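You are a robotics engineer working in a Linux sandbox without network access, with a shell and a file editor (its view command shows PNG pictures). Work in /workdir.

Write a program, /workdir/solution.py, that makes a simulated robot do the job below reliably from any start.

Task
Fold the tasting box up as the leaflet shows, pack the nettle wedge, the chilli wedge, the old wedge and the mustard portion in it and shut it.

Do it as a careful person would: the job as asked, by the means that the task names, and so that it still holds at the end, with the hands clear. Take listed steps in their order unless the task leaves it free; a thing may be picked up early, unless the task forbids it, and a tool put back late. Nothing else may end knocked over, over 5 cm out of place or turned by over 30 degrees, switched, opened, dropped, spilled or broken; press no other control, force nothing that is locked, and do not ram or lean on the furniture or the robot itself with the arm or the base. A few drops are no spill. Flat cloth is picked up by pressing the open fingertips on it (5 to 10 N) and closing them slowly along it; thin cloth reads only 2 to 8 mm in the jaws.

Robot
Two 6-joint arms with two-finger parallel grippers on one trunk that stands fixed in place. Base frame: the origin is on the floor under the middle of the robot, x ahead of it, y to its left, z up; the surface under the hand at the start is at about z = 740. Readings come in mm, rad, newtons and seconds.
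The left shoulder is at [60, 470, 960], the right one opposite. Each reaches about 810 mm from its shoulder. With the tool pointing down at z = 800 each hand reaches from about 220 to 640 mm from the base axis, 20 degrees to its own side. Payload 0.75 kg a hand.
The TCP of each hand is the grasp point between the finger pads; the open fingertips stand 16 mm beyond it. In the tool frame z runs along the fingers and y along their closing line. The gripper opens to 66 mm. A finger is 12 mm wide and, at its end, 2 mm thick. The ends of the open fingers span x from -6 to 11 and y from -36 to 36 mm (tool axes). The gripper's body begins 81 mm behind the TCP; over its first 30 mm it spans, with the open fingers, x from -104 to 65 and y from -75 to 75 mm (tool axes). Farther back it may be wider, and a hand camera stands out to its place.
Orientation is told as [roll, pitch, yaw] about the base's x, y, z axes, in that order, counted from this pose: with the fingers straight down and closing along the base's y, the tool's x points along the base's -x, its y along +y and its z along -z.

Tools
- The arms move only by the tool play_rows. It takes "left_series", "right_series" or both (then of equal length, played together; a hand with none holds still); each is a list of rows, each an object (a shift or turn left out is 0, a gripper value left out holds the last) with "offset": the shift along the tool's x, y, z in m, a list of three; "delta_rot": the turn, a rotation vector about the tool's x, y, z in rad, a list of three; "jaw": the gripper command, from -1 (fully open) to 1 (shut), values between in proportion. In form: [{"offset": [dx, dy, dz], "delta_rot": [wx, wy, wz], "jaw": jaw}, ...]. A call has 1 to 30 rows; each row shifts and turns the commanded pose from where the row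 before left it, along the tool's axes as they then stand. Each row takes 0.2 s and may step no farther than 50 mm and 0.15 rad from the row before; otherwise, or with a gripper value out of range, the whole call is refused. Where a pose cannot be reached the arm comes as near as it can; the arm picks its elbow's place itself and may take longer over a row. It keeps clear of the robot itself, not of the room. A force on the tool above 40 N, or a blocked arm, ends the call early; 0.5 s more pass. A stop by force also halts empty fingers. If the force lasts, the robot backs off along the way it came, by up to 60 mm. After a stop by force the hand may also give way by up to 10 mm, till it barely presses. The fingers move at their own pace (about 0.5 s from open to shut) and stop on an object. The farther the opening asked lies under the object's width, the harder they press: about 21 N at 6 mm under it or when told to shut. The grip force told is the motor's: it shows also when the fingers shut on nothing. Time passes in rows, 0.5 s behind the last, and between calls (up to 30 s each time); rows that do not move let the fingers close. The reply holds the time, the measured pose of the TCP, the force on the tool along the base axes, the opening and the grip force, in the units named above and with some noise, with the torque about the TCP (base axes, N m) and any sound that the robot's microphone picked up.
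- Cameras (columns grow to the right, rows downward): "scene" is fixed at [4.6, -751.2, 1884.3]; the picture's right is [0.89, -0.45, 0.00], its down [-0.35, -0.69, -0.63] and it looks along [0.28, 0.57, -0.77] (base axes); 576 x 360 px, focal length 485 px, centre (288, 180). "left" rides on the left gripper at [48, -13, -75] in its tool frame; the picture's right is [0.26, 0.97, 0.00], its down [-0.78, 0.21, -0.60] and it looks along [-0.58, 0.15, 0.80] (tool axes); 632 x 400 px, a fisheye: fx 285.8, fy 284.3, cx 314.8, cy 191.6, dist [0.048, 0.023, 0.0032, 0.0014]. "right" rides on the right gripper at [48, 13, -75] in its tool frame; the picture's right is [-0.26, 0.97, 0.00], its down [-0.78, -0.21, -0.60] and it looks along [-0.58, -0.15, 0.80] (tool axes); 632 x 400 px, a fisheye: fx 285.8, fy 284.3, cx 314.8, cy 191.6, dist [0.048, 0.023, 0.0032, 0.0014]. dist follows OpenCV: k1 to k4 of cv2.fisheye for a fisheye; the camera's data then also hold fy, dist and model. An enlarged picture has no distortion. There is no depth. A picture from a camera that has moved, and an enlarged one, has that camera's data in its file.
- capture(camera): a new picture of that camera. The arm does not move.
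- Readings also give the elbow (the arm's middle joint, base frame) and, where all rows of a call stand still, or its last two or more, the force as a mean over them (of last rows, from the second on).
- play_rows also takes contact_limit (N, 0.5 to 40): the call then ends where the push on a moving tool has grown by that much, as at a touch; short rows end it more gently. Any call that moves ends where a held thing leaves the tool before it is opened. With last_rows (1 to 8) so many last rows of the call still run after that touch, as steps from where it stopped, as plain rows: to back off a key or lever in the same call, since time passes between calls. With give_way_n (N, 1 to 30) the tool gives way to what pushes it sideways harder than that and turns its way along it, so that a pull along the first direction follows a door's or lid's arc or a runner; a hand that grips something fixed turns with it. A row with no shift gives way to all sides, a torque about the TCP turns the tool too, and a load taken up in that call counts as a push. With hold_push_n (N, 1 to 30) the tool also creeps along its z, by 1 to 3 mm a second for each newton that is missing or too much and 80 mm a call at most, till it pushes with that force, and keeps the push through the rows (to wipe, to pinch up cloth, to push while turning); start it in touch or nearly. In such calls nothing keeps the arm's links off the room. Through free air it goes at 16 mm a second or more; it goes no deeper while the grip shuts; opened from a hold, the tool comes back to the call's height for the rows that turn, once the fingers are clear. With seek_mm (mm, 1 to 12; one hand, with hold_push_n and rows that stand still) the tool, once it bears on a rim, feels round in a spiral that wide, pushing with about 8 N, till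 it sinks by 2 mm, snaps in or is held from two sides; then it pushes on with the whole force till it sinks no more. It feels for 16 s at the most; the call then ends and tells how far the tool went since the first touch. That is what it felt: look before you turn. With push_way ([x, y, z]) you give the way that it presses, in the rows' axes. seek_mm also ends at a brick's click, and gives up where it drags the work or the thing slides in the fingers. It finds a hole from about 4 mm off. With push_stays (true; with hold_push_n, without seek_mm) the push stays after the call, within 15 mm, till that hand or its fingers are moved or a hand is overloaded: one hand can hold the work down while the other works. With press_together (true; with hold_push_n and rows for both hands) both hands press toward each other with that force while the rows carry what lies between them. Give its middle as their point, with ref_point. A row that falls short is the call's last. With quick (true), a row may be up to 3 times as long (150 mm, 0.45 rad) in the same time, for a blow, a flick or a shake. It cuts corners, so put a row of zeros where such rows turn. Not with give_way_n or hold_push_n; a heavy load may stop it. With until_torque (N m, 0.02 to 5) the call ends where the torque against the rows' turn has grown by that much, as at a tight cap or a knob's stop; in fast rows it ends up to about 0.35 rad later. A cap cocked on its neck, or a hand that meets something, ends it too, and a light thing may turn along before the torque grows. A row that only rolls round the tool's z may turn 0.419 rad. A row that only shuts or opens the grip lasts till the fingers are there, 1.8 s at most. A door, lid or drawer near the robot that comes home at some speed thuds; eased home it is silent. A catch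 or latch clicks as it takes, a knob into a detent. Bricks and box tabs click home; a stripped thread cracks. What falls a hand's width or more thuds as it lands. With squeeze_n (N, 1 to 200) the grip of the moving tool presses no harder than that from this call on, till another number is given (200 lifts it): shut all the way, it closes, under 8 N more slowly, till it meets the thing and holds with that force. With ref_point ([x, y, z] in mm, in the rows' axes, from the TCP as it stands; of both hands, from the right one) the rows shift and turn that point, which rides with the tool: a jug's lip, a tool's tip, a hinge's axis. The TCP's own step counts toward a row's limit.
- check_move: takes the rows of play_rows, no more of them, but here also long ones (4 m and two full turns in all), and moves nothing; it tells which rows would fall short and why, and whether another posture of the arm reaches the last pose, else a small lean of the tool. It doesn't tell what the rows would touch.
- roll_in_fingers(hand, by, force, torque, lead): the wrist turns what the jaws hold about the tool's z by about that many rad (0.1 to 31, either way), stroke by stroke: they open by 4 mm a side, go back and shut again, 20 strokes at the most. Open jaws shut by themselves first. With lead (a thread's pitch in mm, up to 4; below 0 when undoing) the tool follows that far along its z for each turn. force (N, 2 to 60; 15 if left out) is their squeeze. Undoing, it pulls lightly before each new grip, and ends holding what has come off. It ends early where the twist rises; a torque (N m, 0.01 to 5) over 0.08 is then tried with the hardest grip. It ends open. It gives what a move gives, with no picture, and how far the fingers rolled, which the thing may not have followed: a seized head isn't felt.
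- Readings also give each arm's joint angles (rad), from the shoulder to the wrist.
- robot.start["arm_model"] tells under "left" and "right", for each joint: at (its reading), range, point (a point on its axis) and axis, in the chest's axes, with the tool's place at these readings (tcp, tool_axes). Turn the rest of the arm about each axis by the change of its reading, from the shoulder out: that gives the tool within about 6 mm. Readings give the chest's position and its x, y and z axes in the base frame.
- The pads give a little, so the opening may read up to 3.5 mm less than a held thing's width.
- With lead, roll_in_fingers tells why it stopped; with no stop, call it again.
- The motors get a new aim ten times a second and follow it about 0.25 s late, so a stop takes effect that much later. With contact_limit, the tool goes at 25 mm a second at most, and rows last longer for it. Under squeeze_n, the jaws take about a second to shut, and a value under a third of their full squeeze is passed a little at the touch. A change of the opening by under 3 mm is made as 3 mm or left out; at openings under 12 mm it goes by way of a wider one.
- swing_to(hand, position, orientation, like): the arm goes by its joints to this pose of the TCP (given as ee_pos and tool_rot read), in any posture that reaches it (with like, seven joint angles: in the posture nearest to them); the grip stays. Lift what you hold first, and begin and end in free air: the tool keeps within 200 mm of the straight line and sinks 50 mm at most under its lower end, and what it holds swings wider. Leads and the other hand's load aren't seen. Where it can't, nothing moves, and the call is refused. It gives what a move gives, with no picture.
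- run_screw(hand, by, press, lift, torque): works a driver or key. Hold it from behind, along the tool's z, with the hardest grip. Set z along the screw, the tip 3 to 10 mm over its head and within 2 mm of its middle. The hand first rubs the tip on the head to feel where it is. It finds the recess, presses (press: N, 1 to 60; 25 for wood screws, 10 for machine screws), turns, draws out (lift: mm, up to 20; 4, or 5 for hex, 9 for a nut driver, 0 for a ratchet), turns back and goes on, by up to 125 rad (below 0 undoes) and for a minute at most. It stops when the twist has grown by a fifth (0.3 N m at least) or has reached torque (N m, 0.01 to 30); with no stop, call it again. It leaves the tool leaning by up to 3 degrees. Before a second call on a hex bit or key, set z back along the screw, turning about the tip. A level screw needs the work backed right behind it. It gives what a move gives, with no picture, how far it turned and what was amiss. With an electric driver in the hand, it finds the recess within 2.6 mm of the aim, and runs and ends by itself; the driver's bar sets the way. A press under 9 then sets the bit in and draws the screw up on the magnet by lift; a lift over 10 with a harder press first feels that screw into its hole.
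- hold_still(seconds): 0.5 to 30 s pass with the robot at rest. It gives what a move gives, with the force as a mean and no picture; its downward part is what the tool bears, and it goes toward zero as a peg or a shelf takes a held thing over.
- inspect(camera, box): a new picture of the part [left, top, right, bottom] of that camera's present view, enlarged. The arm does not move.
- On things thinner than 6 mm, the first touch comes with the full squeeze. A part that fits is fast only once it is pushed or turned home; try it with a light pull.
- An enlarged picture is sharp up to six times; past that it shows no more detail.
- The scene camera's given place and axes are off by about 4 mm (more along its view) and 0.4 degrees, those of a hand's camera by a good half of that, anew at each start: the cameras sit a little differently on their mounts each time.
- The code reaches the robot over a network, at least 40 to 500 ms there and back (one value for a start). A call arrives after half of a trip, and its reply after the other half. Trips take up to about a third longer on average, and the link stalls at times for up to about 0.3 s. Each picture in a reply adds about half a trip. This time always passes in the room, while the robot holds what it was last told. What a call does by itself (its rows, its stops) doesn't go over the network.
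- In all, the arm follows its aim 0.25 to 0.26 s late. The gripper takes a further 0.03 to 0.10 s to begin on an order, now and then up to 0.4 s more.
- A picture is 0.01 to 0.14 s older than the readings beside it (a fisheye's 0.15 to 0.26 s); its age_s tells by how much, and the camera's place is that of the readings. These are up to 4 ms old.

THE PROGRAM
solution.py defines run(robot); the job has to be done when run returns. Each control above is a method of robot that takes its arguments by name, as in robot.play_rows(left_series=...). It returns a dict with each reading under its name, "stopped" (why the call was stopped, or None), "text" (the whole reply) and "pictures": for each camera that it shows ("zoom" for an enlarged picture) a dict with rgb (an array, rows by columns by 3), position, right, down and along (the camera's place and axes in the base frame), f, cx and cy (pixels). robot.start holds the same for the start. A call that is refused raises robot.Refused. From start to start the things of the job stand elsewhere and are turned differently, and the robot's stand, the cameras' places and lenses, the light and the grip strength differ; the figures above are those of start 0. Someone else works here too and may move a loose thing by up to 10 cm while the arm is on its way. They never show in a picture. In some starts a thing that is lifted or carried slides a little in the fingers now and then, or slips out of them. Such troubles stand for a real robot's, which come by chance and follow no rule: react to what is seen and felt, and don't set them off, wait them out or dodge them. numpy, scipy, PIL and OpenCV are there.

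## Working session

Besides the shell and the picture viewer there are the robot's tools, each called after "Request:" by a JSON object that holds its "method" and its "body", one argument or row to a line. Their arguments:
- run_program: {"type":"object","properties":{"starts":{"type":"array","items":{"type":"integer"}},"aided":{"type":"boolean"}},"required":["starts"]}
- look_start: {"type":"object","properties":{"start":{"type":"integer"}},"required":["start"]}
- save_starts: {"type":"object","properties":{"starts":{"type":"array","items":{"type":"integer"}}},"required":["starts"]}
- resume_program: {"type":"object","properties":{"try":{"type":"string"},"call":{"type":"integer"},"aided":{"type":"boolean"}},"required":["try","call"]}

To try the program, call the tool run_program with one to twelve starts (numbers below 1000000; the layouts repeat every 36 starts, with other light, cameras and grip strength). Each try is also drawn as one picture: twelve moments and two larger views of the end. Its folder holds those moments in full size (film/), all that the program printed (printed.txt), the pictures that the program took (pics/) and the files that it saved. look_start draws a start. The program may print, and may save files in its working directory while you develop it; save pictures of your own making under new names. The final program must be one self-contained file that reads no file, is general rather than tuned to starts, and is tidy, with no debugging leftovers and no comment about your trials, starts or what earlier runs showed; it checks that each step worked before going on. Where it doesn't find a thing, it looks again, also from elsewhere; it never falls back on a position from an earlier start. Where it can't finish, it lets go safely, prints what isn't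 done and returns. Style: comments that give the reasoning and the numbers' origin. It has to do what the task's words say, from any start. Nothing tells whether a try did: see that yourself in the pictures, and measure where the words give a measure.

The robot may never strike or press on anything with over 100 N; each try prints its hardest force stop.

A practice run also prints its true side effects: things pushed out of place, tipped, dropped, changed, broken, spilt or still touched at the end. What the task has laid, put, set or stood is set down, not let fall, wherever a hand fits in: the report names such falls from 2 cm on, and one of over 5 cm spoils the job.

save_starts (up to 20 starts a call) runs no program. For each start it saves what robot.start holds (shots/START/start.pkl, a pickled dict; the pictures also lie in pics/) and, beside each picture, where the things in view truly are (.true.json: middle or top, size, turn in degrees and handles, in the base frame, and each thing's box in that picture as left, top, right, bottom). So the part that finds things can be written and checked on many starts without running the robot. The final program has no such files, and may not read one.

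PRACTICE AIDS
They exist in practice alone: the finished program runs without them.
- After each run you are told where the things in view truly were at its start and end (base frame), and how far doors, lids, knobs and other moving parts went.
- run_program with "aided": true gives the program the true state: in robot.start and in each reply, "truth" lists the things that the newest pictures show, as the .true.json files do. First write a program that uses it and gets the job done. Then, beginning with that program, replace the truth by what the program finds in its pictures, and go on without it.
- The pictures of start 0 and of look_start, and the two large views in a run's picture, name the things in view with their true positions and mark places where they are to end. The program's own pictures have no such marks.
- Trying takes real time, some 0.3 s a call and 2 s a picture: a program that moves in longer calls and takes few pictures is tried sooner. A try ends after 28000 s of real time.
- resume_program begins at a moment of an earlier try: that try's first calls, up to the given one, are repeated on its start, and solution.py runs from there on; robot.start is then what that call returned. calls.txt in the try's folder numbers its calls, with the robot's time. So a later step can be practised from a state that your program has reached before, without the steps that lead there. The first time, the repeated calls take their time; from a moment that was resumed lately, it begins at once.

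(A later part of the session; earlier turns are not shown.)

```bash
cd /workdir; sed -n 260,483p dev/src/60_fold.py
```

```text
            return finger_at(F, point, R, 34), 34, -force * (F[:3, 0] * c + UP * s) - down * UP

        rig.travel(hand, at(0, 12, up=100)[0], jaw=34)
        rig.go(hand, at(0, 10, up=10), step=20)
        rig.settle(hand, 0.8)
        self.work(at(0, 9, up=1), at(0, 7, 0, 3), at(0, 0, 2, 3), *[at(0, 0, push, 3)] * 2)
        dev_note(self, hand, F, 'edge')
        self.work(*[at(angle, 0, push) for angle in np.linspace(0, top, 9)[1:]], step=10)
        dev_note(self, hand, F, 'top')
        self.work(at(top - 10, 0, push / 2), at(top - 20, 12), at(top - 20, 14, up=60), step=12)

    def roll_front(self):
        """Stand the front wall up, roll the inner wall over the ears and press its tabs home.

        The inner finger leads the inner wall all the way; the outer one ends behind the front wall.
        True if the two walls have come together.
        """
        rig, frame, hand = self.rig, self.shape.frame, "left"
        F, clicks = self.crease("front", 0), self.rig.clicks

        def at(v, z, lean, wide, down=0):
            R = hand_axes((0, lean))
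            return frame @ tip_at((0, v, z), R, TIP - (0, wide / 2, 0)), wide, -down * UP

        def behind(front, top, inner, along, *rest):
            move = folded({"front": front, "top": top, "inner": inner})["inner"]
            return at(*apply(move, (0, 156.4 + along, -1))[1:], *rest)

        if self.angle("front") < 25:
            rig.travel(hand, at(240, 90, 40, 0)[0], jaw=0)
            rig.go(hand, at(222, 8, 40, 0), step=20)
            rig.go(hand, at(200, 5, 40, 0), *[behind(front, 8, 7, along, 38, wide) for front, along, wide in (
                (10, 45, 0), (25, 43, 12), (40, 43, 30), (55, 43, 45), (72, 43, 60), (90, 43, 62))], step=6)
            dev_note(self, hand, F, 'up')
            way = [behind(91, 20, 12, 45, 38, 62), behind(91, 40, 12, 45, 36, 65), behind(91, 60, 12, 45, 30, 65),
                   behind(91, 80, 12, 45, 18, 62)]
        else:
            # Card that has sprung back is curled already, so it is the outer finger that stands it up.
            rig.travel(hand, at(175, 140, 38, 65)[0], jaw=65)
            rig.go(hand, at(175, 76, 38, 65), step=20)
            way = [(*at(v, z, lean, wide)[:2], -5 * frame[:3, 1]) for v, z, lean, wide in ((49, 76, 38, 65), (49, 52, 22, 58))]
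        # The wall top folds first, to its limit of 98 degrees, and only then the inner wall.
        rig.go(hand, *way, behind(91, 96, 14, 45, 10, 56), step=5)
        dev_note(self, hand, F, 'over')
        # The tabs meet the floor at 55 degrees, and jam there under any push from above. So the
        # inner finger slides off the wall's end before that, and goes down beside it.
        for inner, along, lean, wide, down in ((25, 46, 4, 51, 3), (35, 48, 0, 46, 3), (42, 51, 0, 43, 3), (46, 54, 0, 43, 3)):
            rig.go(hand, behind(91, 98, inner, along, lean, wide, down), step=5)
            dev_note(self, hand, F, f'in {inner}')
        for down in (2, 5, 8, 12):
            rig.go(hand, at(57, 6, 0, 43, down), step=5)
            dev_note(self, hand, F, 'down')
            if self.finger(hand, F)[2] < 8:
                break
        # Pinching the two walls together swings the tabs along the floor to their slots.
        height = self.finger(hand, F)[2]
        for wide in (38, 34, 30, 26, 22, 18, 14, 10):
            rig.go(hand, at(99 - wide, height, 0, wide, -1), step=6)
            dev_note(self, hand, F, f'w{wide}')
        # That takes up to 21 N, more than a weak grip has; an outward pull adds half its force.
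        for pull in (0, 6, 12, 17):
            T = at(99 - rig.arms[hand].width, height, 0, rig.arms[hand].width)[0]
            self.work(*[(T, 0, pull * (frame[:3, 1] + 0.3 * UP))] * 3)
            dev_note(self, hand, F, f'pull {pull}')
            if rig.arms[hand].width < 11:
                break
        self.work(*[(at(88, height, 0, 10)[0], 0, NONE)] * 3)
        dev_note(self, hand, F, 'pinch')
        T, together = rig.arms[hand].tool(), rig.arms[hand].width < 12
        for force in (10, 15, 20, 25, 30):
            if rig.clicks > clicks + 1 or not together:
                break
            rig.go(hand, (T, 0, -force * UP))
        dev_note(self, hand, F, f'home {force}')
        T, wide = rig.arms[hand].tool(), 25 if together else 66
        rig.go(hand, (T, 0, NONE), *[(T, wide, NONE)] * 3, raised(T, 90))
        return together

    def press_top(self, u):
        """Press on the top of the front wall, which drives the tabs fully into their slots."""
        rig, R = self.rig, self.shape.frame[:3, :3] @ hand_axes(roll=-90)
        T = tip_at(apply(self.shape.frame, (u, 91, 56)), R)
        rig.travel("left", raised(T, 50), jaw=20)
        rig.go("left", raised(T, 10), step=15)
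        rig.settle("left")
        for force in (0, 8, 16, 24):
            rig.go("left", *[(T, 20, -force * UP)] * 2, step=5)
            dev_note(self, "left", self.crease("front", 0), f'top {force}')
        rig.go("left", T, raised(T, 60))

    def tuck_ear(self, s):
        """Push a back ear just past square. One that stands out by 10 degrees jams the back wall."""
        R = self.shape.frame[:3, :3] @ hand_axes((0, -25))
        outside, inside = (tip_at(apply(self.shape.frame, (45 * s, v, 30)), R) for v in (-118, -89))
        self.rig.travel("right", raised(outside, 70), jaw=0)
        self.rig.go("right", outside, step=20)
        self.rig.go("right", inside, inside, step=8)
        dev_note(self, "right", self.shape.frame, 'tuck')
        self.rig.go("right", outside, raised(outside, 70), step=20)

    def on_lid(self, back, lid):
        return self.shape.frame @ folded({"back": back, "lid": lid})["lid"]

    def raise_lid(self):
        """Carry the lid upright by its flap, and hold it there for the back wall's crease to creep."""
        rig, flap, start = self.rig, self.angle("flap"), self.angle("back")
        point = apply(folded({"flap": flap})["flap"], (0, -332.7 - 18, CARD / 2))

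        def at(back, pull=0):
            # The hand lags behind the lid's turn by as much as the flap's crease takes without a set.
            move = self.on_lid(back, min(0.5 * back, 6))
            R = hand_axes((0, flap - 90 - 0.35 * back)) @ about_y(rad(-14))
            return move @ tip_at(point, R), None, -pull * move[:3, 1]

        T = at(start)[0]
        top = max(back for back in range(50, 89, 2) if rig.arms["right"].solve(at(back + 2)[0]) is not None)
        rig.travel("right", backed(T, 70), jaw=40)
        rig.go("right", T, step=15)
        rig.go("right", *[(T, 0, NONE)] * 5, squeeze_n=12)
        # A light pull keeps the lid in line with the back wall, whose crease is the stiffer one.
        for back in np.linspace(start, top, 7)[1:]:
            rig.go("right", at(back, 2), step=15)
            dev_note(self, "right", self.crease("back", 0), 'lifted')
        rig.note(rig.robot.hold_still(seconds=8))
        rig.go("right", *[at(back) for back in np.linspace(top, top / 2, 5)[1:]], step=15)
        dev_note(self, "right", self.crease("back", 0), 'back')
        T = rig.arms["right"].tool()
        rig.go("right", *[(T, 40, NONE)] * 3, backed(T, 60), squeeze_n=200)
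        dev_note(self, "right", self.crease("back", 0), 'let go')

    def behind_lid(self, back, lid, along, clear=1.5, force=0):
        """The right hand's shut fingertips on the lid's outer face, so far from its crease."""
        move = self.on_lid(back, lid)
        R = self.shape.frame[:3, :3] @ hand_axes((0, -np.interp(back + lid, (105, 160), (58, 28))))
        return tip_at(apply(move, (0, -149.5 - along, -clear)), R), 0, force * move[:3, 2]

    def push_lid(self):
        """Push the lid over until its wings are inside, against the left hand as a stop.

        The back wall has to stand before the lid tips, or the wings would land behind the ears.
        """
        rig, at, back, lid = self.rig, self.behind_lid, self.angle("back"), self.angle("lid")
        stop = self.shape.frame @ tip_at((0, 99, 46), hand_axes((0, 50)))
        rig.travel("left", backed(stop, 80), jaw=0)
        rig.go("left", backed(stop, 12), stop, step=12)
        if lid < 25:
            way = [(back + 5, 3, 150), (max(50, back + 8), 6, 140), (65, 10, 115), (78, 13, 100), (90, 17, 100),
                   (90, 25, 104), (90, 35, 112), (90, 45, 120)]
            first = at(back, 0, 150, 25)[0]
        else:
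            # A lid that has been down before tips too readily, so it is pushed next to its crease.
            way = [(angle, lid, 15) for angle in np.linspace(back, 90, 4)] + [(90, 55, 60)]
            first = at(back, lid, 15, 25)[0]
        rig.travel("right", pose((0, -80, 120)) @ first, pose((0, -80, 0)) @ first, jaw=0)
        rig.go("right", first, step=20)
        rig.go("right", *[at(*step, force=1) for step in way], at(90, 55, 125, force=2), step=10)
        dev_lid(self, 'lid 55')
        rig.go("left", backed(stop, 80), step=20)

    def tuck_flap(self):
        """Bend the flap in with the left hand while the right one brings the lid down.

        The flap's edge only clears the front wall from 97 degrees on; at 110 it has 10 mm to spare.
        """
        rig, start = self.rig, self.angle("flap")

        def on_flap(lid, flap, along=34, clear=1.5, force=0):
            move = self.shape.frame @ folded({"back": 90, "lid": lid, "flap": flap})["flap"]
            R = self.shape.frame[:3, :3] @ hand_axes((0, 50))
            return tip_at(apply(move, (0, -332.7 - along, -clear)), R), 0, force * move[:3, 2]

        above = on_flap(55, start, clear=25)[0]
        rig.go("left", pose(self.shape.frame[:3, 1] * 65) @ above, above, step=20)
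        rig.settle("left")
        rig.go("left", *[on_flap(55, flap) for flap in np.linspace(start, max(start, 68), 4)], step=8)
        for lid, *flap in ((61, 80, 34), (67, 93, 34), (71, 104, 34), (74, 110, 34), (78, 110, 28), (83, 106, 16)):
            rig.go_both([on_flap(lid, *flap, force=min(3, (lid - 55) / 6))],
                        [self.behind_lid(90, lid, 125, force=2)], step=5)
            dev_lid(self, f'{lid}/{flap[0]}')
        T = rig.arms["left"].tool()
        rig.go("left", backed(T, 15), backed(T, 80), step=10)

    def press_lid(self):
        """Press the lid down until it is level with the walls, and no farther: nothing stops it
        there. It is the flap, springing against the front wall, that then keeps it shut."""
        rig, arm = self.rig, self.rig.arms["right"]
        for lid, force in ((85, 2), (87, 3), (88, 3), (89, 3), (90, 3), (90, 4), (90, 6), (90, 8), (90, 11)):
            rig.go("right", self.behind_lid(90, lid, 125, force=force), step=5)
            dev_lid(self, f'press {lid} {force}')
            if arm.tip()[2] < TABLE + 59.5:
                break
        # The creases creep for about ten seconds, and pull less afterwards.
        T = arm.tool()
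        rig.go("right", (T, 0, -2 * UP))
        rig.note(rig.robot.hold_still(seconds=10))
        dev_lid(self, 'held')
        rig.go("right", T, raised(T, 10), raised(T, 80), step=10)

    def slide(self, goal):
        """Slide the box over the table. The right hand presses on the lid while that is flat; the
        left one presses on the front wall while that is flat, and pinches it once it is locked."""
        rig, place, pinch = self.rig, self.shape.place, bool(self.fixed)
        hands = ["left"] * (pinch or self.angle("front") < 25) + ["right"] * (self.angle("back") < 10)
        spots = {"left": (0, 93, 40) if pinch else (20, 150, CARD), "right": (30, -230, CARD)}
        press = {"left": 0 if pinch else 8, "right": 5 if pinch else 8}
        grip = {"left": 0 if pinch else 40, "right": 40}

        def at(hand, place, up=0):
            return tip_at(apply(flat(*place), spots[hand] + UP * up), about_z(place[2]) @ TOOL_DOWN)

        def both(goals, step):
            rig.play({hand: rig.track(hand, goals(hand), step) for hand in hands})

        rig.play({hand: rig.joint_track(hand, [at(hand, place, 100)], 40) for hand in hands})
        both(lambda hand: [at(hand, place, 12)], 20)
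        both(lambda hand: [at(hand, place, 1)] + [(at(hand, place), grip[hand], -press[hand] * UP)] * 3, 5)
        shifts = {hand: (at(hand, goal) - at(hand, place))[:3, 3] for hand in hands}
        count = int(max(map(np.linalg.norm, shifts.values())) / 8) + 1
        # Card slides on this table with a friction of 0.47, half of that under the pads.
        both(lambda hand: [(at(hand, on_the_way), grip[hand], press[hand] * (0.47 * unit(shifts[hand]) - UP))
                           for on_the_way in np.linspace(place, goal, count + 1)[1:]]
             + [(at(hand, goal), grip[hand], -press[hand] * UP)] * 2, 20)
        both(lambda hand: [(at(hand, goal), 40, NONE)] * 3 + [at(hand, goal, 100)], 20)
        self.shape = Shape(goal, self.shape.angles)
```

```bash
cd /workdir; cat dev/src/65_pack.py
```

```text
# ---------------------------------------------------------------------------------------------
# Packing
# ---------------------------------------------------------------------------------------------

# The wedges lie on the tray's diagonals, their points 6 mm from the middle: that leaves room for
# the fingers on both sides of each, and 7 mm for the lid's wings along the walls.
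SLOTS = {name: vec(60 * np.cos(rad(angle)), 60 * np.sin(rad(angle)), rad(angle))
         for name, angle in zip(PORTIONS, (45, 135, -45, -135))}
SQUEEZE = 4.5            # N; soft food dents from 7 N on, and the first touch overshoots a little


def outlines(shape, standing=False):
    """The panels as they are seen from above: all, or only those that stand up."""
    corners = [apply(move, np.vstack([PANELS[name].corners + UP * z for z in (0, CARD)]))
               for name, move in shape.moves().items()]
    return [X for X in corners if not standing or X[:, 2].max() > TABLE + 10]


def clearance(X, others):
    """How far, seen from above, the hull of some points lies from the hulls of others."""
    def hull(X):
        corners = cv2.convexHull(X[:, :2].astype(np.float32))[:, 0]
        return corners, unit((np.roll(corners, -1, 0) - corners)[:, ::-1] * (1, -1))

    def apart(A, B):
        return ((B[0] @ A[1].T).min(0) - (A[0] * A[1]).sum(1)).max()

    mine = hull(np.asarray(X))
    return min((max(apart(mine, other), apart(other, mine)) for other in map(hull, others)), default=np.inf)


def fingers(T, opening):
    """The two fingers' ends, as far up as a wall reaches; each flares by 20 degrees."""
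    return [apply(T, [(x, side * (opening / 2 + y), -25) for x in (-14, 20) for y in (0, 16)]) for side in (1, -1)]


class Packer:
    """Finds the portions, and carries them aside or into the box."""

    def __init__(self, folder):
        self.folder, self.rig = folder, folder.rig
        self.places = {}            # where each portion was last seen or put
        self.views = []             # the last survey of the table

    def ground(self, place):
        return TABLE + CARD * (clearance(footprint("", place), outlines(self.folder.shape)) < 0)

    def hand_for(self, name, place):
        """The hand on a place's side; in the middle, the one that brings the portion."""
        return HANDS[int(place[1] < 0 if abs(place[1]) > 90 else SLOTS[name][1] < 0)]

    def obstacles(self, name):
        return outlines(self.folder.shape, True) + [footprint(*item) for item in self.places.items() if item[0] != name]

    def survey(self):
        """Look over the whole table; gives all that may be a portion, the surest first."""
        rig, self.views, found = self.rig, [], []
        for x, z, lean in ((300, 1060, 18), (330, 1120, 0), (330, 1120, -16), (330, 1120, -32)):
            rig.play({hand: rig.joint_track(hand, [tip_at((x, 380 * arm.side, z), hand_axes((lean, 0)))], 66)
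                      for hand, arm in rig.arms.items()})
            self.views += rig.look(*HANDS)
        rig.rest()
        self.views.append(rig.overview())
        for view in self.views:
            found += portions_in(view, (500, 0), (300, 650))
            found += portions_in(view, apply(self.folder.shape.frame, -120 * V)[:2], (130, 250), TABLE + CARD)
        return sorted(found, key=lambda match: -match[0])

    def glance(self, hand, name, place, span):
        """How well a hand's camera shows a portion near a place, and where."""
        view, = self.rig.look(hand)
        found = portions_in(view, place[:2], span, self.ground(place))
        log('   look', name, place[:2], [(round(float(s), 2), n[:3], np.round(p * (1, 1, 57.3)).tolist()) for s, n, p in found])
        return next(((score, seen) for score, kind, seen in found if kind == name), (0, None))

    def look_at(self, name, place):
        """Look for a portion from close by, twice if it is not where it was; True if it is found."""
        for _ in range(2):
            hand = self.hand_for(name, place)
            arm, point = self.rig.arms[hand], vec(*place[:2], TABLE + 110)
            out = unit((point - arm.shoulder) * (1, 1, 0))
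            R = about_z(np.arctan2(out[1], out[0])) @ hand_axes((-12, 0))
            poses = [tip_at(point - back * out, R) for back in range(50, 200, 10)]
            self.rig.make_way(hand)
            self.rig.travel(hand, next((T for T in poses if arm.solve(T) is not None), poses[-1]), jaw=66)
            score, seen = self.glance(hand, name, place, 125)
            if seen is None:
                return False
            if score > 0.45 and np.linalg.norm((seen - place)[:2]) < 40:
                self.places[name] = seen
                return True
            place = seen
        return False

    def locate(self, name):
        """Where a portion is right now."""
        if name in self.places and self.look_at(name, self.places[name]):
            return self.places[name]
        for _ in range(2):
            tried = []
            for _, kind, place in self.survey():
                if kind == name and len(tried) < 4 and all(np.linalg.norm((place - p)[:2]) > 40 for p in tried):
                    tried.append(place)
                    if self.look_at(name, place):
                        return self.places[name]
        raise Trouble(f"the {name} is not to be found")

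    def grips(self, name, tilt):
        """The poses that grip a portion 7 mm above its foot and the openings that there is room
        for, the roomiest first."""
        place, wedge, obstacles = self.places[name], "wedge" in name, self.obstacles(name)
        out = unit((vec(*place[:2], 0) - self.rig.arms[self.hand_for(name, place)].shoulder) * (1, 1, 0))
        grips = []
        for flip in rad([0, 180] if wedge else np.arange(0, 360, 30)):
            R = turn(np.cross(out, UP) * rad(tilt)) @ about_z(place[2] + flip) @ TOOL_DOWN
            # Of a leaning hand's open fingers, the lower one has to stay off the table.
            height = max(7, 3 + 33 * abs(R[2, 1])) + self.ground(place) - TABLE
            # The pads meet a wedge with their edges, so their middles lie 8 mm short of its centre of mass.
            T = tip_at(apply(flat(*place), (-8 * wedge, 0, height)), R)
            for opening in (66, 56, 48) if wedge else (66, 60):
                if min(clearance(X, obstacles) for X in fingers(T, opening)) > 0:
                    # The camera mount keeps off the robot's platform, and off the leaflet behind the box.
                    x, y, _ = apply(T, (-118, 0, -95))
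                    grips.append((min(x - 180, np.hypot(x - 750, y) - 250, 150) + opening - 10 * T[0, 0], T, opening))
                    break
        return [grip[1:] for grip in sorted(grips, key=lambda grip: -grip[0])]

    def way_for(self, name, goals, tilts):
        """A grip and its opening, one of the goals and the pose that sets the portion down there."""
        place, obstacles = self.places[name], self.obstacles(name)
        arm = self.rig.arms[self.hand_for(name, place)]
        for tilt in tilts:
            grips = self.grips(name, tilt)
            for goal in goals:
                for grip, opening in grips:
                    drop = pose(UP * (self.ground(goal) - self.ground(place))) @ flat(*goal) @ inverse(flat(*place)) @ grip
                    if (all(arm.solve(pose(UP * up) @ T) is not None for T in (grip, drop) for up in (-5, 80))
                            and min(clearance(X, obstacles) for X in fingers(drop, width_of(name) + 12)) > 0):
                        return grip, opening, goal, drop
        return None

    def take(self, hand, name, grip, opening):
        """Grip a portion, after a last look from just above it; False if it is not there any more."""
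        rig, place = self.rig, self.places[name]
        rig.travel(hand, raised(grip, 85), jaw=66)
        rig.go(hand, raised(grip, 55), step=20)
        rig.settle(hand)
        _, seen = self.glance(hand, name, place, 25)
        if seen is None or np.linalg.norm((seen - place)[:2]) > 7 or np.cos(seen[2] - place[2]) < 0.99 - 2 * ("wedge" not in name):
            return False
        rig.go(hand, raised(grip, 26), jaw=opening, step=15)
        rig.settle(hand)
        rig.go(hand, grip, step=10)
        rig.go(hand, *[(grip, 0, NONE)] * 10, squeeze_n=SQUEEZE)
        log(f'   grip {rig.arms[hand].width} g{rig.robot.last[hand + "_grasp_force"]}', dev_item(rig, name, hand))
        return abs(rig.arms[hand].width - width_of(name)) < 9

    def carry(self, name, grip, opening, goal, drop):
        """Pick a portion up and set it down; False if it was missed or slipped out."""
        rig, hand = self.rig, self.hand_for(name, self.places[name])
        arm, obstacles, done = rig.arms[hand], self.obstacles(name), False
        # The hand draws back from the leaflet before it turns, and turns the way that its wrist can.
        start = pose((min(0, 500 - grip[0, 3]), 0, 0)) @ grip
        joints = arm.solve(drop) - arm.solve(start)
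        roll = joints[0] - joints[5]
        roll += (np.arctan2(*(drop @ inverse(grip))[1::-1, 0]) - roll + np.pi) % (2 * np.pi) - np.pi
        way = [between(grip, start, s) for s in np.arange(0, 1, 20 / (gap(grip, start)[0] + 1e-6))]
        way += [pose(start[:3, 3] + s * (drop - start)[:3, 3], about_z(s * roll) @ grip[:3, :3])
                for s in np.linspace(0, 1, int(gap(start, drop)[0] / 20) + 4)]
        # The portion is carried just above the others, and only rises over the walls near its way.
        heights = [max([HIGH + 9] + [X[:, 2].max() - TABLE + 13 for X in obstacles
                               if clearance(footprint("", T[:3, 3]), [X]) < 55]) for T in way]
        way = list(map(raised, way, heights))
        if self.take(hand, name, grip, opening):
            try:
                rig.go(hand, *way, step=25, carrying=True)
                log(f'   carried {arm.width}', dev_item(rig, name, hand))
                rig.go(hand, raised(drop, 30), step=15, carrying=True)
                rig.settle(hand)
                rig.go(hand, raised(drop, 6), *[raised(drop, -1)] * 2, step=6, carrying=True)
                done = arm.width > width_of(name) - 14
            except Stopped as why:
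                log('   lost', why, arm.width)
                # A portion that is still in the jaws is taken back, not let fall.
                if arm.width > width_of(name) - 14:
                    here = np.argmin([gap(T, arm.tool())[0] for T in way])
                    rig.go(hand, *way[here::-1], raised(grip, 6), grip, grip, step=15)
            self.places[name] = goal if done else arm.tip() * (1, 1, 0)
        T, wide = arm.tool(arm.aim), width_of(name) + 12 if done else opening
        rig.go(hand, *[(T, wide, NONE)] * 5, (raised(T, TABLE + 115 - T[2, 3]), wide, NONE), step=15, squeeze_n=200)
        log('   put', dev_item(rig, name, hand))
        return done

    def bare(self, place, radius):
        """Whether the last survey showed table all round a place, or else a portion."""
        points = apply(flat(*place), ring(rad(np.arange(0, 360, 15)), radius, 0))
        seen = np.any([view.sample(view.green, view.project(points)) > 0.65 for view in self.views], 0)
        known = np.any([np.linalg.norm(points[:, :2] - p[:2], axis=1) < 65 for p in self.places.values()], 0)
        return (seen | known).mean() > 0.85

    def set_aside(self, name, taken):
        """Move a portion to the nearest place within easy reach that is clear of some outlines."""
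        place = self.places[name]
        side = self.rig.arms[self.hand_for(name, place)].side
        others = [p for other, p in self.places.items() if other != name]
        spots = [vec(x, y * side, yaw) for x in range(350, 571, 20) for y in range(370, 481, 20) for yaw in (0, np.pi)]
        spots = [spot for spot in spots if all(np.linalg.norm((spot - p)[:2]) > 115 for p in others)
                 and self.bare(spot, 55) and clearance(footprint(name, spot), taken) > 33]
        spots.sort(key=lambda spot: np.linalg.norm((spot - place)[:2]) - 30 * np.cos(spot[2] - place[2]))
        way = self.way_for(name, spots[:24], range(0, 33, 4))
        if way is None:
            raise Trouble(f"the {name} cannot be moved")
        self.carry(name, *way)

    def clear(self, taken):
        """Take the portions out of the outlines that the box and the hands are going to need."""
        self.places = {name: place for _, name, place in self.survey()[::-1]}
        for name in PORTIONS:
            for _ in range(6):
                if clearance(footprint(name, self.locate(name)), taken) > 22:
                    break
                self.set_aside(name, taken)
            else:
                raise Trouble(f"the {name} is still in the way")
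        self.rig.rest()

    def slots(self, name):
        """The free places in the tray: the portion's own slot, the others', and then any."""
        shape, others = self.folder.shape, [footprint(*item) for item in self.places.items() if item[0] != name]
        anywhere = sorted((vec(u, v, yaw) for u in range(-54, 55, 12) for v in range(-54, 55, 12)
                           for yaw in rad(np.arange(0, 360, 45))), key=lambda p: np.linalg.norm((p - SLOTS[name])[:2]))
        slots = [np.r_[apply(shape.frame, slot * (1, 1, 0))[:2], shape.place[2] + slot[2]]
                 for slot in [SLOTS[name], *SLOTS.values(), *anywhere] if np.abs(footprint(name, slot)[:, :2]).max() < 80]
        return [slot for slot in slots if clearance(footprint(name, slot), others) > 3]

    def is_packed(self, name):
        """Whether a portion lies inside the tray, and clear of where the wings come down (85.6 mm)."""
        return np.abs(apply(inverse(self.folder.shape.frame), footprint(name, self.places[name]))[:, :2]).max() < 84

    def pack(self, name):
        """A portion that has slipped into the tray is picked up again, and set down properly."""
        set_down = False
        for _ in range(8):
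            self.folder.see()
            self.locate(name)
            if set_down and self.is_packed(name):
                return
            way = self.way_for(name, self.slots(name), [0])
            if way is None:
                self.set_aside(name, outlines(self.folder.shape))
            set_down = way is not None and self.carry(name, *way)
        raise Trouble(f"the {name} would not go into the box")
```

```bash
cd /workdir; cat dev/src/70_job.py dev/src/80_run.py dev/src/90_dev.py
```

```text
# ---------------------------------------------------------------------------------------------
# The job
# ---------------------------------------------------------------------------------------------

# The places of the box at which both hands reach all that a part of the work needs.
TRAY_PLACE, PACK_PLACE, LID_PLACE, SHUT_PLACE = vec(400, 60, 0), vec(380, 25, 0), vec(400, 150, 0), vec(385, 0, 0)
LOCKED = {"top": 88, "inner": 92, "near front ear": 90, "far front ear": 90}


class Job:
    """The steps of the job. A crease springs back to 0.66 * (angle - 15) degrees, so each free
    panel is bent to about 155 degrees to stay square, and every step ends with a look at it."""

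    def __init__(self, rig):
        self.rig = rig
        self.box = self.packer = self.place = None

    def attempt(self, act, *arguments):
        """Do something to the box, and take the hands off it whether that works or not."""
        try:
            act(*arguments)
            self.box.release()
        except Trouble as why:
            log('   STOPPED', why)
            self.box.holder = None
            self.rig.back_off()

    def until(self, done, act, tries, failure, guesses=({},), **ranges):
        """Act and look until a test passes. `ranges` are those of the creases that the act moves."""
        for count in range(tries):
            if done():
                return
            if act != self.slide:
                self.keep_within(16)
            self.attempt(act, count)
            self.box.see(guesses, **ranges)
        if not done():
            raise Trouble(failure)

    def slide(self, _):
        self.box.slide(self.place)

    def keep_within(self, margin):
        """Slide the box back if it, or a point 200 mm out on it, is so far from its place."""
        self.until(lambda: np.abs((self.box.shape.place - self.place) * (1, 1, 200)).max() < margin,
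                   self.slide, 6, "the box would not slide into place")

    def bring(self, place, middle, margin):
        self.place, self.box.middle = place, middle
        self.keep_within(margin)

    def for_arm(self, hand, place):
        """A place, shifted by the error of the foot of the arm whose reach it tests."""
        return place + np.r_[self.rig.arms[hand].error[6:8], 0]

    def prepare(self):
        self.box = Folder(self.rig, self.rig.calibrate())
        self.packer = Packer(self.box)
        goal = self.for_arm("left", TRAY_PLACE)
        places = [*np.linspace(self.box.shape.place, goal, 5)[1:], PACK_PLACE]
        taken = [np.vstack([apply(flat(*place), panel.corners) for place in places]) for panel in PANELS.values()]
        # The left hand lies low beyond the blank's end when it lifts the front wall.
        self.packer.clear(taken + [apply(flat(*goal), [(u, v, 0) for u in (-30, 30) for v in (200, 262)])])
        self.box.shape = self.rig.find(self.box.shape)
        self.bring(goal, 0, 5)

    def stand_up(self, name, hand, lift, push, top, least, **others):
        """Fold a side, wing or flap. `lift` and `push` are where to hold, and where along the crease to work."""
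        box, pushed = self.box, []

        def fold(count):
            # The pushing pad is sure to catch an edge that stands at 11 degrees, and mostly one at 8.
            least_start = 20 if count - 1 in pushed else 11 if count < 3 else 8
            if box.angle(name) < least_start:
                box.hold(hand, lift[0], jaw=56, press=26)
                box.start_fold(name, lift[1])
            else:
                pushed.append(count)
                box.hold(hand, push[0], press=24)
                box.push_over(name, push[1], top + 4 * (box.angle(name) > 45))

        self.until(lambda: box.angle(name) > least, fold, 14, f"the {name} would not stay up", **{name: (-3, 110)}, **others)

    def sides(self):
        for where in ("far", "near"):
            self.stand_up(where + " side", "right", ((0, -15), 70), ((0, 22), 43), 152, 82,
                          **{f"{where} {end} ear": (-60, 20) for end in ("front", "back")})

    def ears(self):
        box, sides = self.box, {"far side": (70, 100), "near side": (70, 100)}
        # The back ears are bent farther and for longer: nothing pushes them square afterwards.
        for end, hand, spot, jaw, top, dwell in (("back", "left", (0, 50), 60, 163, 6), ("front", "right", (0, -35), 50, 160, 1)):
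            ears = [f"{where} {end} ear" for where in ("far", "near")]

            def fold(_):
                box.hold(hand, spot, jaw=jaw, tilt=22, press=22)
                for ear in ears:
                    if box.angle(ear) < 70:
                        box.fold_ear(ear, top, dwell)
                for side in sides if end == "front" else ():
                    box.nudge(side)

            self.until(lambda: min(map(box.angle, ears)) > 70, fold, 3, f"the {end} ears would not stay in",
                       **sides, **dict.fromkeys(ears, (-40, 120)))

    def front(self):
        box, rig = self.box, self.rig

        def lift(_):
            box.hold("right", (0, -35), jaw=50, tilt=22)
            box.lift_edge("front", 109.5)

        def roll():
            clicks = rig.clicks
            box.hold("right", (0, -35), jaw=50, tilt=22)
            if box.roll_front():
                box.press_top(0)
            if rig.clicks > clicks:
                box.shape.angles.update(LOCKED, front=89.5)
                box.fixed = list(LOCKED)

        for _ in range(4):
            self.until(lambda: box.angle("front") > 6, lift, 10, "the front wall would not lift", front=(-3, 45))
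            checkpoint(self, f'edge{_}')
            self.attempt(roll)
            if box.fixed:
                box.see(front=(40, 95))
            else:
                box.see([{"front": 6, "top": 0, "inner": 0}, {"front": 50, "top": 40, "inner": 10}, {"front": 50, "top": 55, "inner": 50}],
                        front=(-3, 70), top=(0, 70), inner=(0, 70))
            if box.fixed and box.angle("front") > 80:
                return
            box.fixed = []
        raise Trouble("the inner wall's tabs would not click home")

    def pack(self):
        self.bring(PACK_PLACE, 0, 10)
        for name in PORTIONS:
            self.packer.pack(name)

    def wings(self):
        self.bring(self.for_arm("right", LID_PLACE), -225, 8)
        for where in ("far", "near"):
            self.stand_up(where + " wing", "left", ((0, -195), -280), ((0, -232), -255), 157, 85)
        # The flap is left short of square, so that it will spring against the front wall.
        self.stand_up("flap", "left", ((0, -195), 0), ((0, -240), 0), 125, 55)

    def shut(self):
        box = self.box

        def turned():
            return box.angle("back") + box.angle("lid")

        def lift(_):
            box.pinch_front()
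            box.tuck_ear(1)
            box.tuck_ear(-1)
            box.raise_lid()

        def close(_):
            if turned() < 160:
                box.push_lid()
                box.tuck_flap()
            else:
                self.rig.travel("right", box.behind_lid(90, 75, 125, 40)[0], jaw=0)
            box.press_lid()

        self.bring(SHUT_PLACE, -50, 10)
        checkpoint(self, 'back')
        self.until(lambda: turned() > 14, lift, 3, "the lid would not lift", back=(0, 60), lid=(-6, 40))
        checkpoint(self, 'raised')
        self.until(lambda: turned() > 174, close, 4, "the lid would not stay shut",
                   [{"back": 88, "lid": 92, "flap": 88}, {"back": 50, "lid": 55, "flap": 40}, {"back": 25, "lid": 0}],
                   back=(15, 90), lid=(-6, 96), flap=(0, 100))


def run(robot):
    rig = Rig(robot)
    job = Job(rig)
    steps = [("make room for the blank", job.prepare), ("fold the sides up", job.sides),
             ("fold the ears in", job.ears), ("lock the front wall", job.front),
             ("pack the portions", job.pack), ("fold the wings and the flap in", job.wings),
             ("shut the lid", job.shut)]
    try:
        while steps:
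            steps[0][1]()
            checkpoint(job, steps[0][1].__name__)
            del steps[0]
        print("The box is folded, packed and shut.")
    except (Trouble, robot.Refused, ValueError, np.linalg.LinAlgError) as why:
        print(f"Not done: {', '.join(name for name, _ in steps)} ({why}).")
        rig.back_off()
    rig.rest()


# ======================= DEV ONLY =======================
import pickle, json, os
np.set_printoptions(precision=1, suppress=True, linewidth=220)
class Tap:
    def __init__(s, robot): s._r = robot; s.n = 0; s.last = robot.start; s.start = robot.start; s.Refused = robot.Refused; s.truth = {}; s.log = []; s.verbose = False
    def __getattr__(s, name):
        f = getattr(s._r, name)
        def call(**k):
            s.n += 1
            r = f(**k)
            if 'left_ee_pos' in r: s.last = r
            for t in r.get('truth') or []: s.truth[t['name'].replace('tasting box ', '')] = dict(t, n=s.n)
            snd = [l for l in r['text'].split('\n') if 'sound' in l.lower() or 'heard' in l.lower() or 'click' in l.lower()]
            if snd or r['stopped']: print('   call', s.n, name, snd, r['stopped'])
            if 'out of reach' in r['text']: print('   call', s.n, [l for l in r['text'].split('\n') if 'truth' not in l and 'joint' not in l][:12], {a: b for a, b in k.items()} if s.verbose else '')
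            return r
        return call
def checkpoint(obj, name, **extra):
    rig = getattr(obj, 'rig', obj); tap = rig.robot; rig.robot = None
    import sys, types; m = types.ModuleType(__name__); m.__dict__.update(globals()); sys.modules[__name__] = m
    pickle.dump((obj, tap.n, extra), open(f'ck_{name}.pkl', 'wb')); rig.robot = tap
    print(f'CHECKPOINT {name} call {tap.n}')
def restore(robot, path):
    class U(pickle.Unpickler):
        def find_class(s, m, n): return globals()[n] if n in globals() and 'numpy' not in m else super().find_class(m, n)
    obj, n, extra = U(open(path, 'rb')).load(); rig = getattr(obj, 'rig', obj); rig.robot = Tap(robot); rig.robot.n = n; rig.mute = False
    for a in rig.arms.values():
        if not hasattr(a, 'strain'): a.strain = np.zeros(6)
        if not hasattr(a, 'bias'): a.bias = np.zeros(6)
        if not hasattr(a, 'push'): a.push = np.zeros(3)
    return obj, extra
SHORT = {'right side': 'nS', 'left side': 'fS', 'right front ear': 'nFE', 'left front ear': 'fFE', 'right back ear': 'nBE', 'left back ear': 'fBE', 'front wall': 'FW', 'wall top': 'WT', 'inner wall': 'IW', 'back wall': 'BW', 'lid': 'LID', 'right lid wing': 'nW', 'left lid wing': 'fW', 'lid flap': 'FL'}
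def tr(rig):
    t = rig.robot.truth; b = t.get('tasting box')
    return (f"box {b['centre']} {(b['yaw'])%360-180:.0f} t{b['tilt']} " if b else '') + ' '.join(f"{v}={t[k]['now']:.0f}" + ('' if t[k]['n'] == rig.robot.n else '?') for k, v in SHORT.items() if k in t and abs(t[k]['now']) > 0.5)
def snap(rig, name, B, lo=(-170, -200, 0), hi=(170, 230, 130)):
    pts = apply(B, [(a, b, c) for a in (lo[0], hi[0]) for b in (lo[1], hi[1]) for c in (lo[2], hi[2])])
    v = rig.overview(pts); im = np.clip(v.rgb[..., ::-1], 0, 255).astype('u1').copy()
    cv2.putText(im, name, (4, 16), 0, 0.55, (0, 255, 255), 1); cv2.imwrite(f'snap_{rig.robot.n:04d}.png', im)
    return v
def st(rig, hand, B, tag=''):
    a = rig.arms[hand]; Bi = inverse(B)
    print(tag, hand[0], 'aim', apply(Bi, apply(a.tool(a.aim), TIP)), 'tip', apply(Bi, a.tip()), 'w', a.width, 'F', B[:3, :3].T @ a.force, tr(rig))
TRUE = {'right side': 'near side', 'left side': 'far side', 'right front ear': 'near front ear', 'left front ear': 'far front ear', 'right back ear': 'near back ear', 'left back ear': 'far back ear', 'front wall': 'front', 'wall top': 'top', 'inner wall': 'inner', 'back wall': 'back', 'lid': 'lid', 'right lid wing': 'near wing', 'left lid wing': 'far wing', 'lid flap': 'flap'}
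def true_angles(rig):
    t = rig.robot.truth; return {v: t[k]['now'] for k, v in TRUE.items() if k in t}
def hand_boxes(jaw):
    b = [('rail', (-22, -75, -98), (22, 75, -73)), ('mount', (-118, -25, -138), (-25, 25, -95)), ('cam', (20, -30, -97), (65, 30, -70)), ('wrist', (-35, -40, -230), (35, 40, -98))]
    for s in (1, -1):
        for z0, z1 in ((8, 16), (-2, 8), (-15, -2), (-30, -15), (-45, -30), (-73, -45)):
            f = min(1, (16 - (0.6 * z0 + 0.4 * z1)) / 73); y = sorted((s * jaw / 2, s * (jaw / 2 + 2 + 25 * f)))
            b.append(('finger' if z1 > -40 else 'fbase', (-4 - 26 * f, y[0], z0), (10 + 20 * f, y[1], z1)))
    return [n for n, _, _ in b], np.array([l for _, l, _ in b], float), np.array([h for _, _, h in b], float)
_G = np.array([(a, b, c) for a in np.linspace(0, 1, 5) for b in np.linspace(0, 1, 5) for c in np.linspace(0, 1, 5) if sum(x in (0, 1) for x in (a, b, c)) >= 2])
def hand_points(jaw):
    n, lo, hi = hand_boxes(jaw); return np.repeat(n, len(_G)), (lo[:, None] + (hi - lo)[:, None] * _G).reshape(-1, 3)
def to_hand(T, jaw, P):
    n, lo, hi = hand_boxes(jaw); Q = apply(inverse(T), P)[:, None]; d = np.maximum(lo - Q, Q - hi)
    return n, np.linalg.norm(np.maximum(d, 0), axis=2) + np.minimum(d.max(2), 0)
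def panel_points(B, angles):
    M = folded(angles); names, P = [], []
    for k, p in PANELS.items():
        c = p.corners + UP * 1.4
        if abs((M[k][2, 2]) - 1) < 1e-3 and abs(M[k][2, 3]) < 1: continue
        e = np.vstack([np.linspace(a, b, int(np.linalg.norm(b - a) / 6) + 2) for a, b in zip(c, np.roll(c, -1, 0))])
        e = np.vstack([e] + [c.mean(0) + (e[::2] - c.mean(0)) * f for f in (0.75, 0.5, 0.25)])
        P.append(apply(B @ M[k], e)); names += [k] * len(e)
    return np.array(names), (np.vstack(P) if P else np.zeros((0, 3)))
def clearances(rig, state, B=None, angles=None):
    """state: hand -> (q, jaw, push)"""
    out = {}; T = {h: rig.arms[h].tool(state[h][0]) for h in HANDS}
    def put_(k, d): out[k] = min(out.get(k, 999), d)
    for h, o in (HANDS, HANDS[::-1]):
        n, P = hand_points(state[h][1]); P = apply(T[h], P)
        m, d = to_hand(T[o], state[o][1], P); i, j = np.unravel_index(d.argmin(), d.shape); put_(f'{h[0]}.{n[i]}-{o[0]}.{m[j]}', d.min())
        body = n != 'finger'; i = P[body, 2].argmin(); put_(f'{h[0]}.{n[body][i]}-table', P[body, 2].min() - TABLE)
        a = rig.arms[h]; C = apply(a.nominal(state[h][0] + sum(a.loads(state[h][0], state[h][2]))), hand_points(state[h][1])[1])
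        put_(f'{h[0]}-platform', np.maximum(C[:, 0] - 180, C[:, 2] - 840).min())
        d = (590 + 0.577 * (P[:, 2] - TABLE) - P[:, 0]) * 0.866 + 999 * (np.abs(P[:, 1]) > 340); put_(f'{h[0]}.{n[d.argmin()]}-leaflet', d.min())
        q = state[h][0]; m = deg(np.minimum(q - Q_MIN, Q_MAX - q)); put_(f'{h[0]}-q{m.argmin() + 1}', m.min()); put_(f'{h[0]}-singular', abs(deg(q[4])))
        put_(f'{h[0]}-reach', 606 - np.linalg.norm(a.links(state[h][0])[1] - a.shoulder))
        if angles:
            pn, PP = panel_points(B, angles)
            if len(PP):
                m, d = to_hand(T[h], state[h][1], PP); d = d[:, [k != 'finger' for k in m]]; m = [k for k in m if k != 'finger']
                i, j = np.unravel_index(d.argmin(), d.shape); put_(f'{h[0]}.{m[j]}-{pn[i]}', d.min())
    return out
WORST = {}
_play = Rig.play
def _checked(self, tracks, **options):
    if getattr(self, 'watch', True) and isinstance(self.robot, Tap):
        worst = {}; st_ = {h: (a.aim, a.width if a.jaw is None else a.jaw, a.push) for h, a in self.arms.items()}
        B = truthB(self) if 'tasting box' in self.robot.truth else None; ang = true_angles(self) if B is not None else None
        if B is None: B, ang = getattr(self, 'devB', None), getattr(self, 'devang', None)
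        for i in range(max(len(t) for t in tracks.values())):
            for h, t in tracks.items():
                s = t[min(i, len(t) - 1)]; st_[h] = (s[0], st_[h][1] if s[1] is None else s[1], s[2] if len(s) > 2 and s[2] is not None else np.zeros(3))
            for k, d in clearances(self, st_, B, ang).items(): worst[k] = min(worst.get(k, 999), d)
        for k, d in worst.items(): WORST[k] = min(WORST.get(k, 999), d)
        bad = {k: round(d) for k, d in worst.items() if d < (3 if 'finger' in k else 4 if '-q' in k or 'sing' in k else 10)}
        if bad and not getattr(self, 'mute', False) and bad != getattr(self, 'lastbad', None): print('   !! call', self.robot.n + 1, bad)
        self.lastbad = bad
    return _play(self, tracks, **options)
Rig.play = _checked
def shot(rig, hand, name=''):
    im = rig.robot.capture(camera=hand)['pictures'][hand]['rgb'][..., ::-1].copy()
    cv2.putText(im, name, (4, 16), 0, 0.55, (0, 255, 255), 1); cv2.imwrite(f'snap_{rig.robot.n:04d}.png', im)
import traceback, sys
def guarded(f):
    def g(robot):
        try: f(robot)
        except Exception as e: print('EXC', repr(e), [(x.name, x.lineno) for x in traceback.extract_tb(sys.exc_info()[2])][1:])
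    return g
def quiet(f):
    """prints go to log.txt, so that the tool's reply stays short"""
    def g(robot):
        out = sys.stdout; sys.stdout = open('log.txt', 'w', buffering=1)
        try: guarded(f)(robot)
        finally: sys.stdout = out
        print(open('log.txt').read()[-200:].split('\n', 1)[-1])
    return g
log = print
def short(k): return {v: SHORT[t] for t, v in TRUE.items()}.get(k, k)
def dev_seen(f, views, shape, ranges):
    rig = f.rig; t = true_angles(rig); n = rig.robot.n
    print(f'SEE {n} {shape.values([])} n{shape.support}', ' '.join(f"{short(k)}={a:.0f}" + (f"({t[k]:.0f})" if k in t else '') for k, a in shape.angles.items() if k not in f.fixed), tr(rig)[:32] if t else '')
    pickle.dump(dict(views=[(v.lens, v.T, cv2.imencode('.png', np.clip(v.raw, 0, 255).astype('u1'))[1]) for v in views], before=(f.shape.place, f.shape.angles), after=(shape.place, shape.angles), ranges=ranges, fixed=list(f.fixed), truth=t), open(f'see_{n:04d}.pkl', 'wb'))
def dev_note(f, hand, F, tag):
    rig = f.rig; a, b = f.finger(hand, F, -1), f.finger(hand, F, 1); t = rig.robot.truth
    ch = ' '.join(f"{v}={t[k]['now']:.0f}" for k, v in SHORT.items() if k in t and t[k]['n'] == rig.robot.n and abs(t[k]['now'] - f.angle(TRUE[k])) > 2.5 and (not getattr(f, 'only', None) or v in f.only))
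    print(f"  {tag}: in({a[0]:.1f},{a[2]:.1f}) out({b[0]:.1f},{b[2]:.1f}) g{rig.robot.last.get(hand + '_grasp_force', 0):.0f} F{F[:3, :3].T @ felt(rig.arms[hand])} {ch}" + (f" TILT{t['tasting box']['tilt']}" if t.get('tasting box', {}).get('tilt', 0) > 1 else ''))
def felt(a):
    J = np.stack([a.loads(a.q, d)[1] for d in np.eye(3)], 1)
    w = STIFFNESS / STIFFNESS.max()
    return np.linalg.lstsq(J * w[:, None] ** 0.5, (a.aim + a.strain - a.q) * w ** 0.5, rcond=None)[0]
_vinit = View.__init__
def _vi(self, picture, T, mount=None): _vinit(self, picture, T, mount); self.raw = picture['rgb']
View.__init__ = _vi
def truthB(rig):
    b = rig.robot.truth['tasting box']; return flat(b['centre'][0], b['centre'][1], rad(b['yaw'] - 180))
def dev_item(rig, name, hand):
    t = rig.robot.truth.get(name)
    if not t: return ''
    return f"tip {rig.arms[hand].tip()} true {t['centre']} y{t['yaw']} t{t['tilt']}" + ('' if t['n'] == rig.robot.n else '?')
def dev_lid(box, tag):
    rig = box.rig; F = box.shape.frame; b = rig.robot.truth.get('tasting box', {'centre': [], 'tilt': ''})
    print(' ', tag, 'L', box.finger('left', F)[1:], felt(rig.arms['left'])[1:], 'R', box.finger('right', F)[1:], felt(rig.arms['right'])[1:], 'box', b['centre'][:2], b['tilt'],
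          ' '.join(f"{SHORT[k]}={t['now']:.0f}" + ('' if t['n'] == rig.robot.n else '?') for k, t in rig.robot.truth.items() if k in ('lid', 'back wall', 'lid flap')))
```

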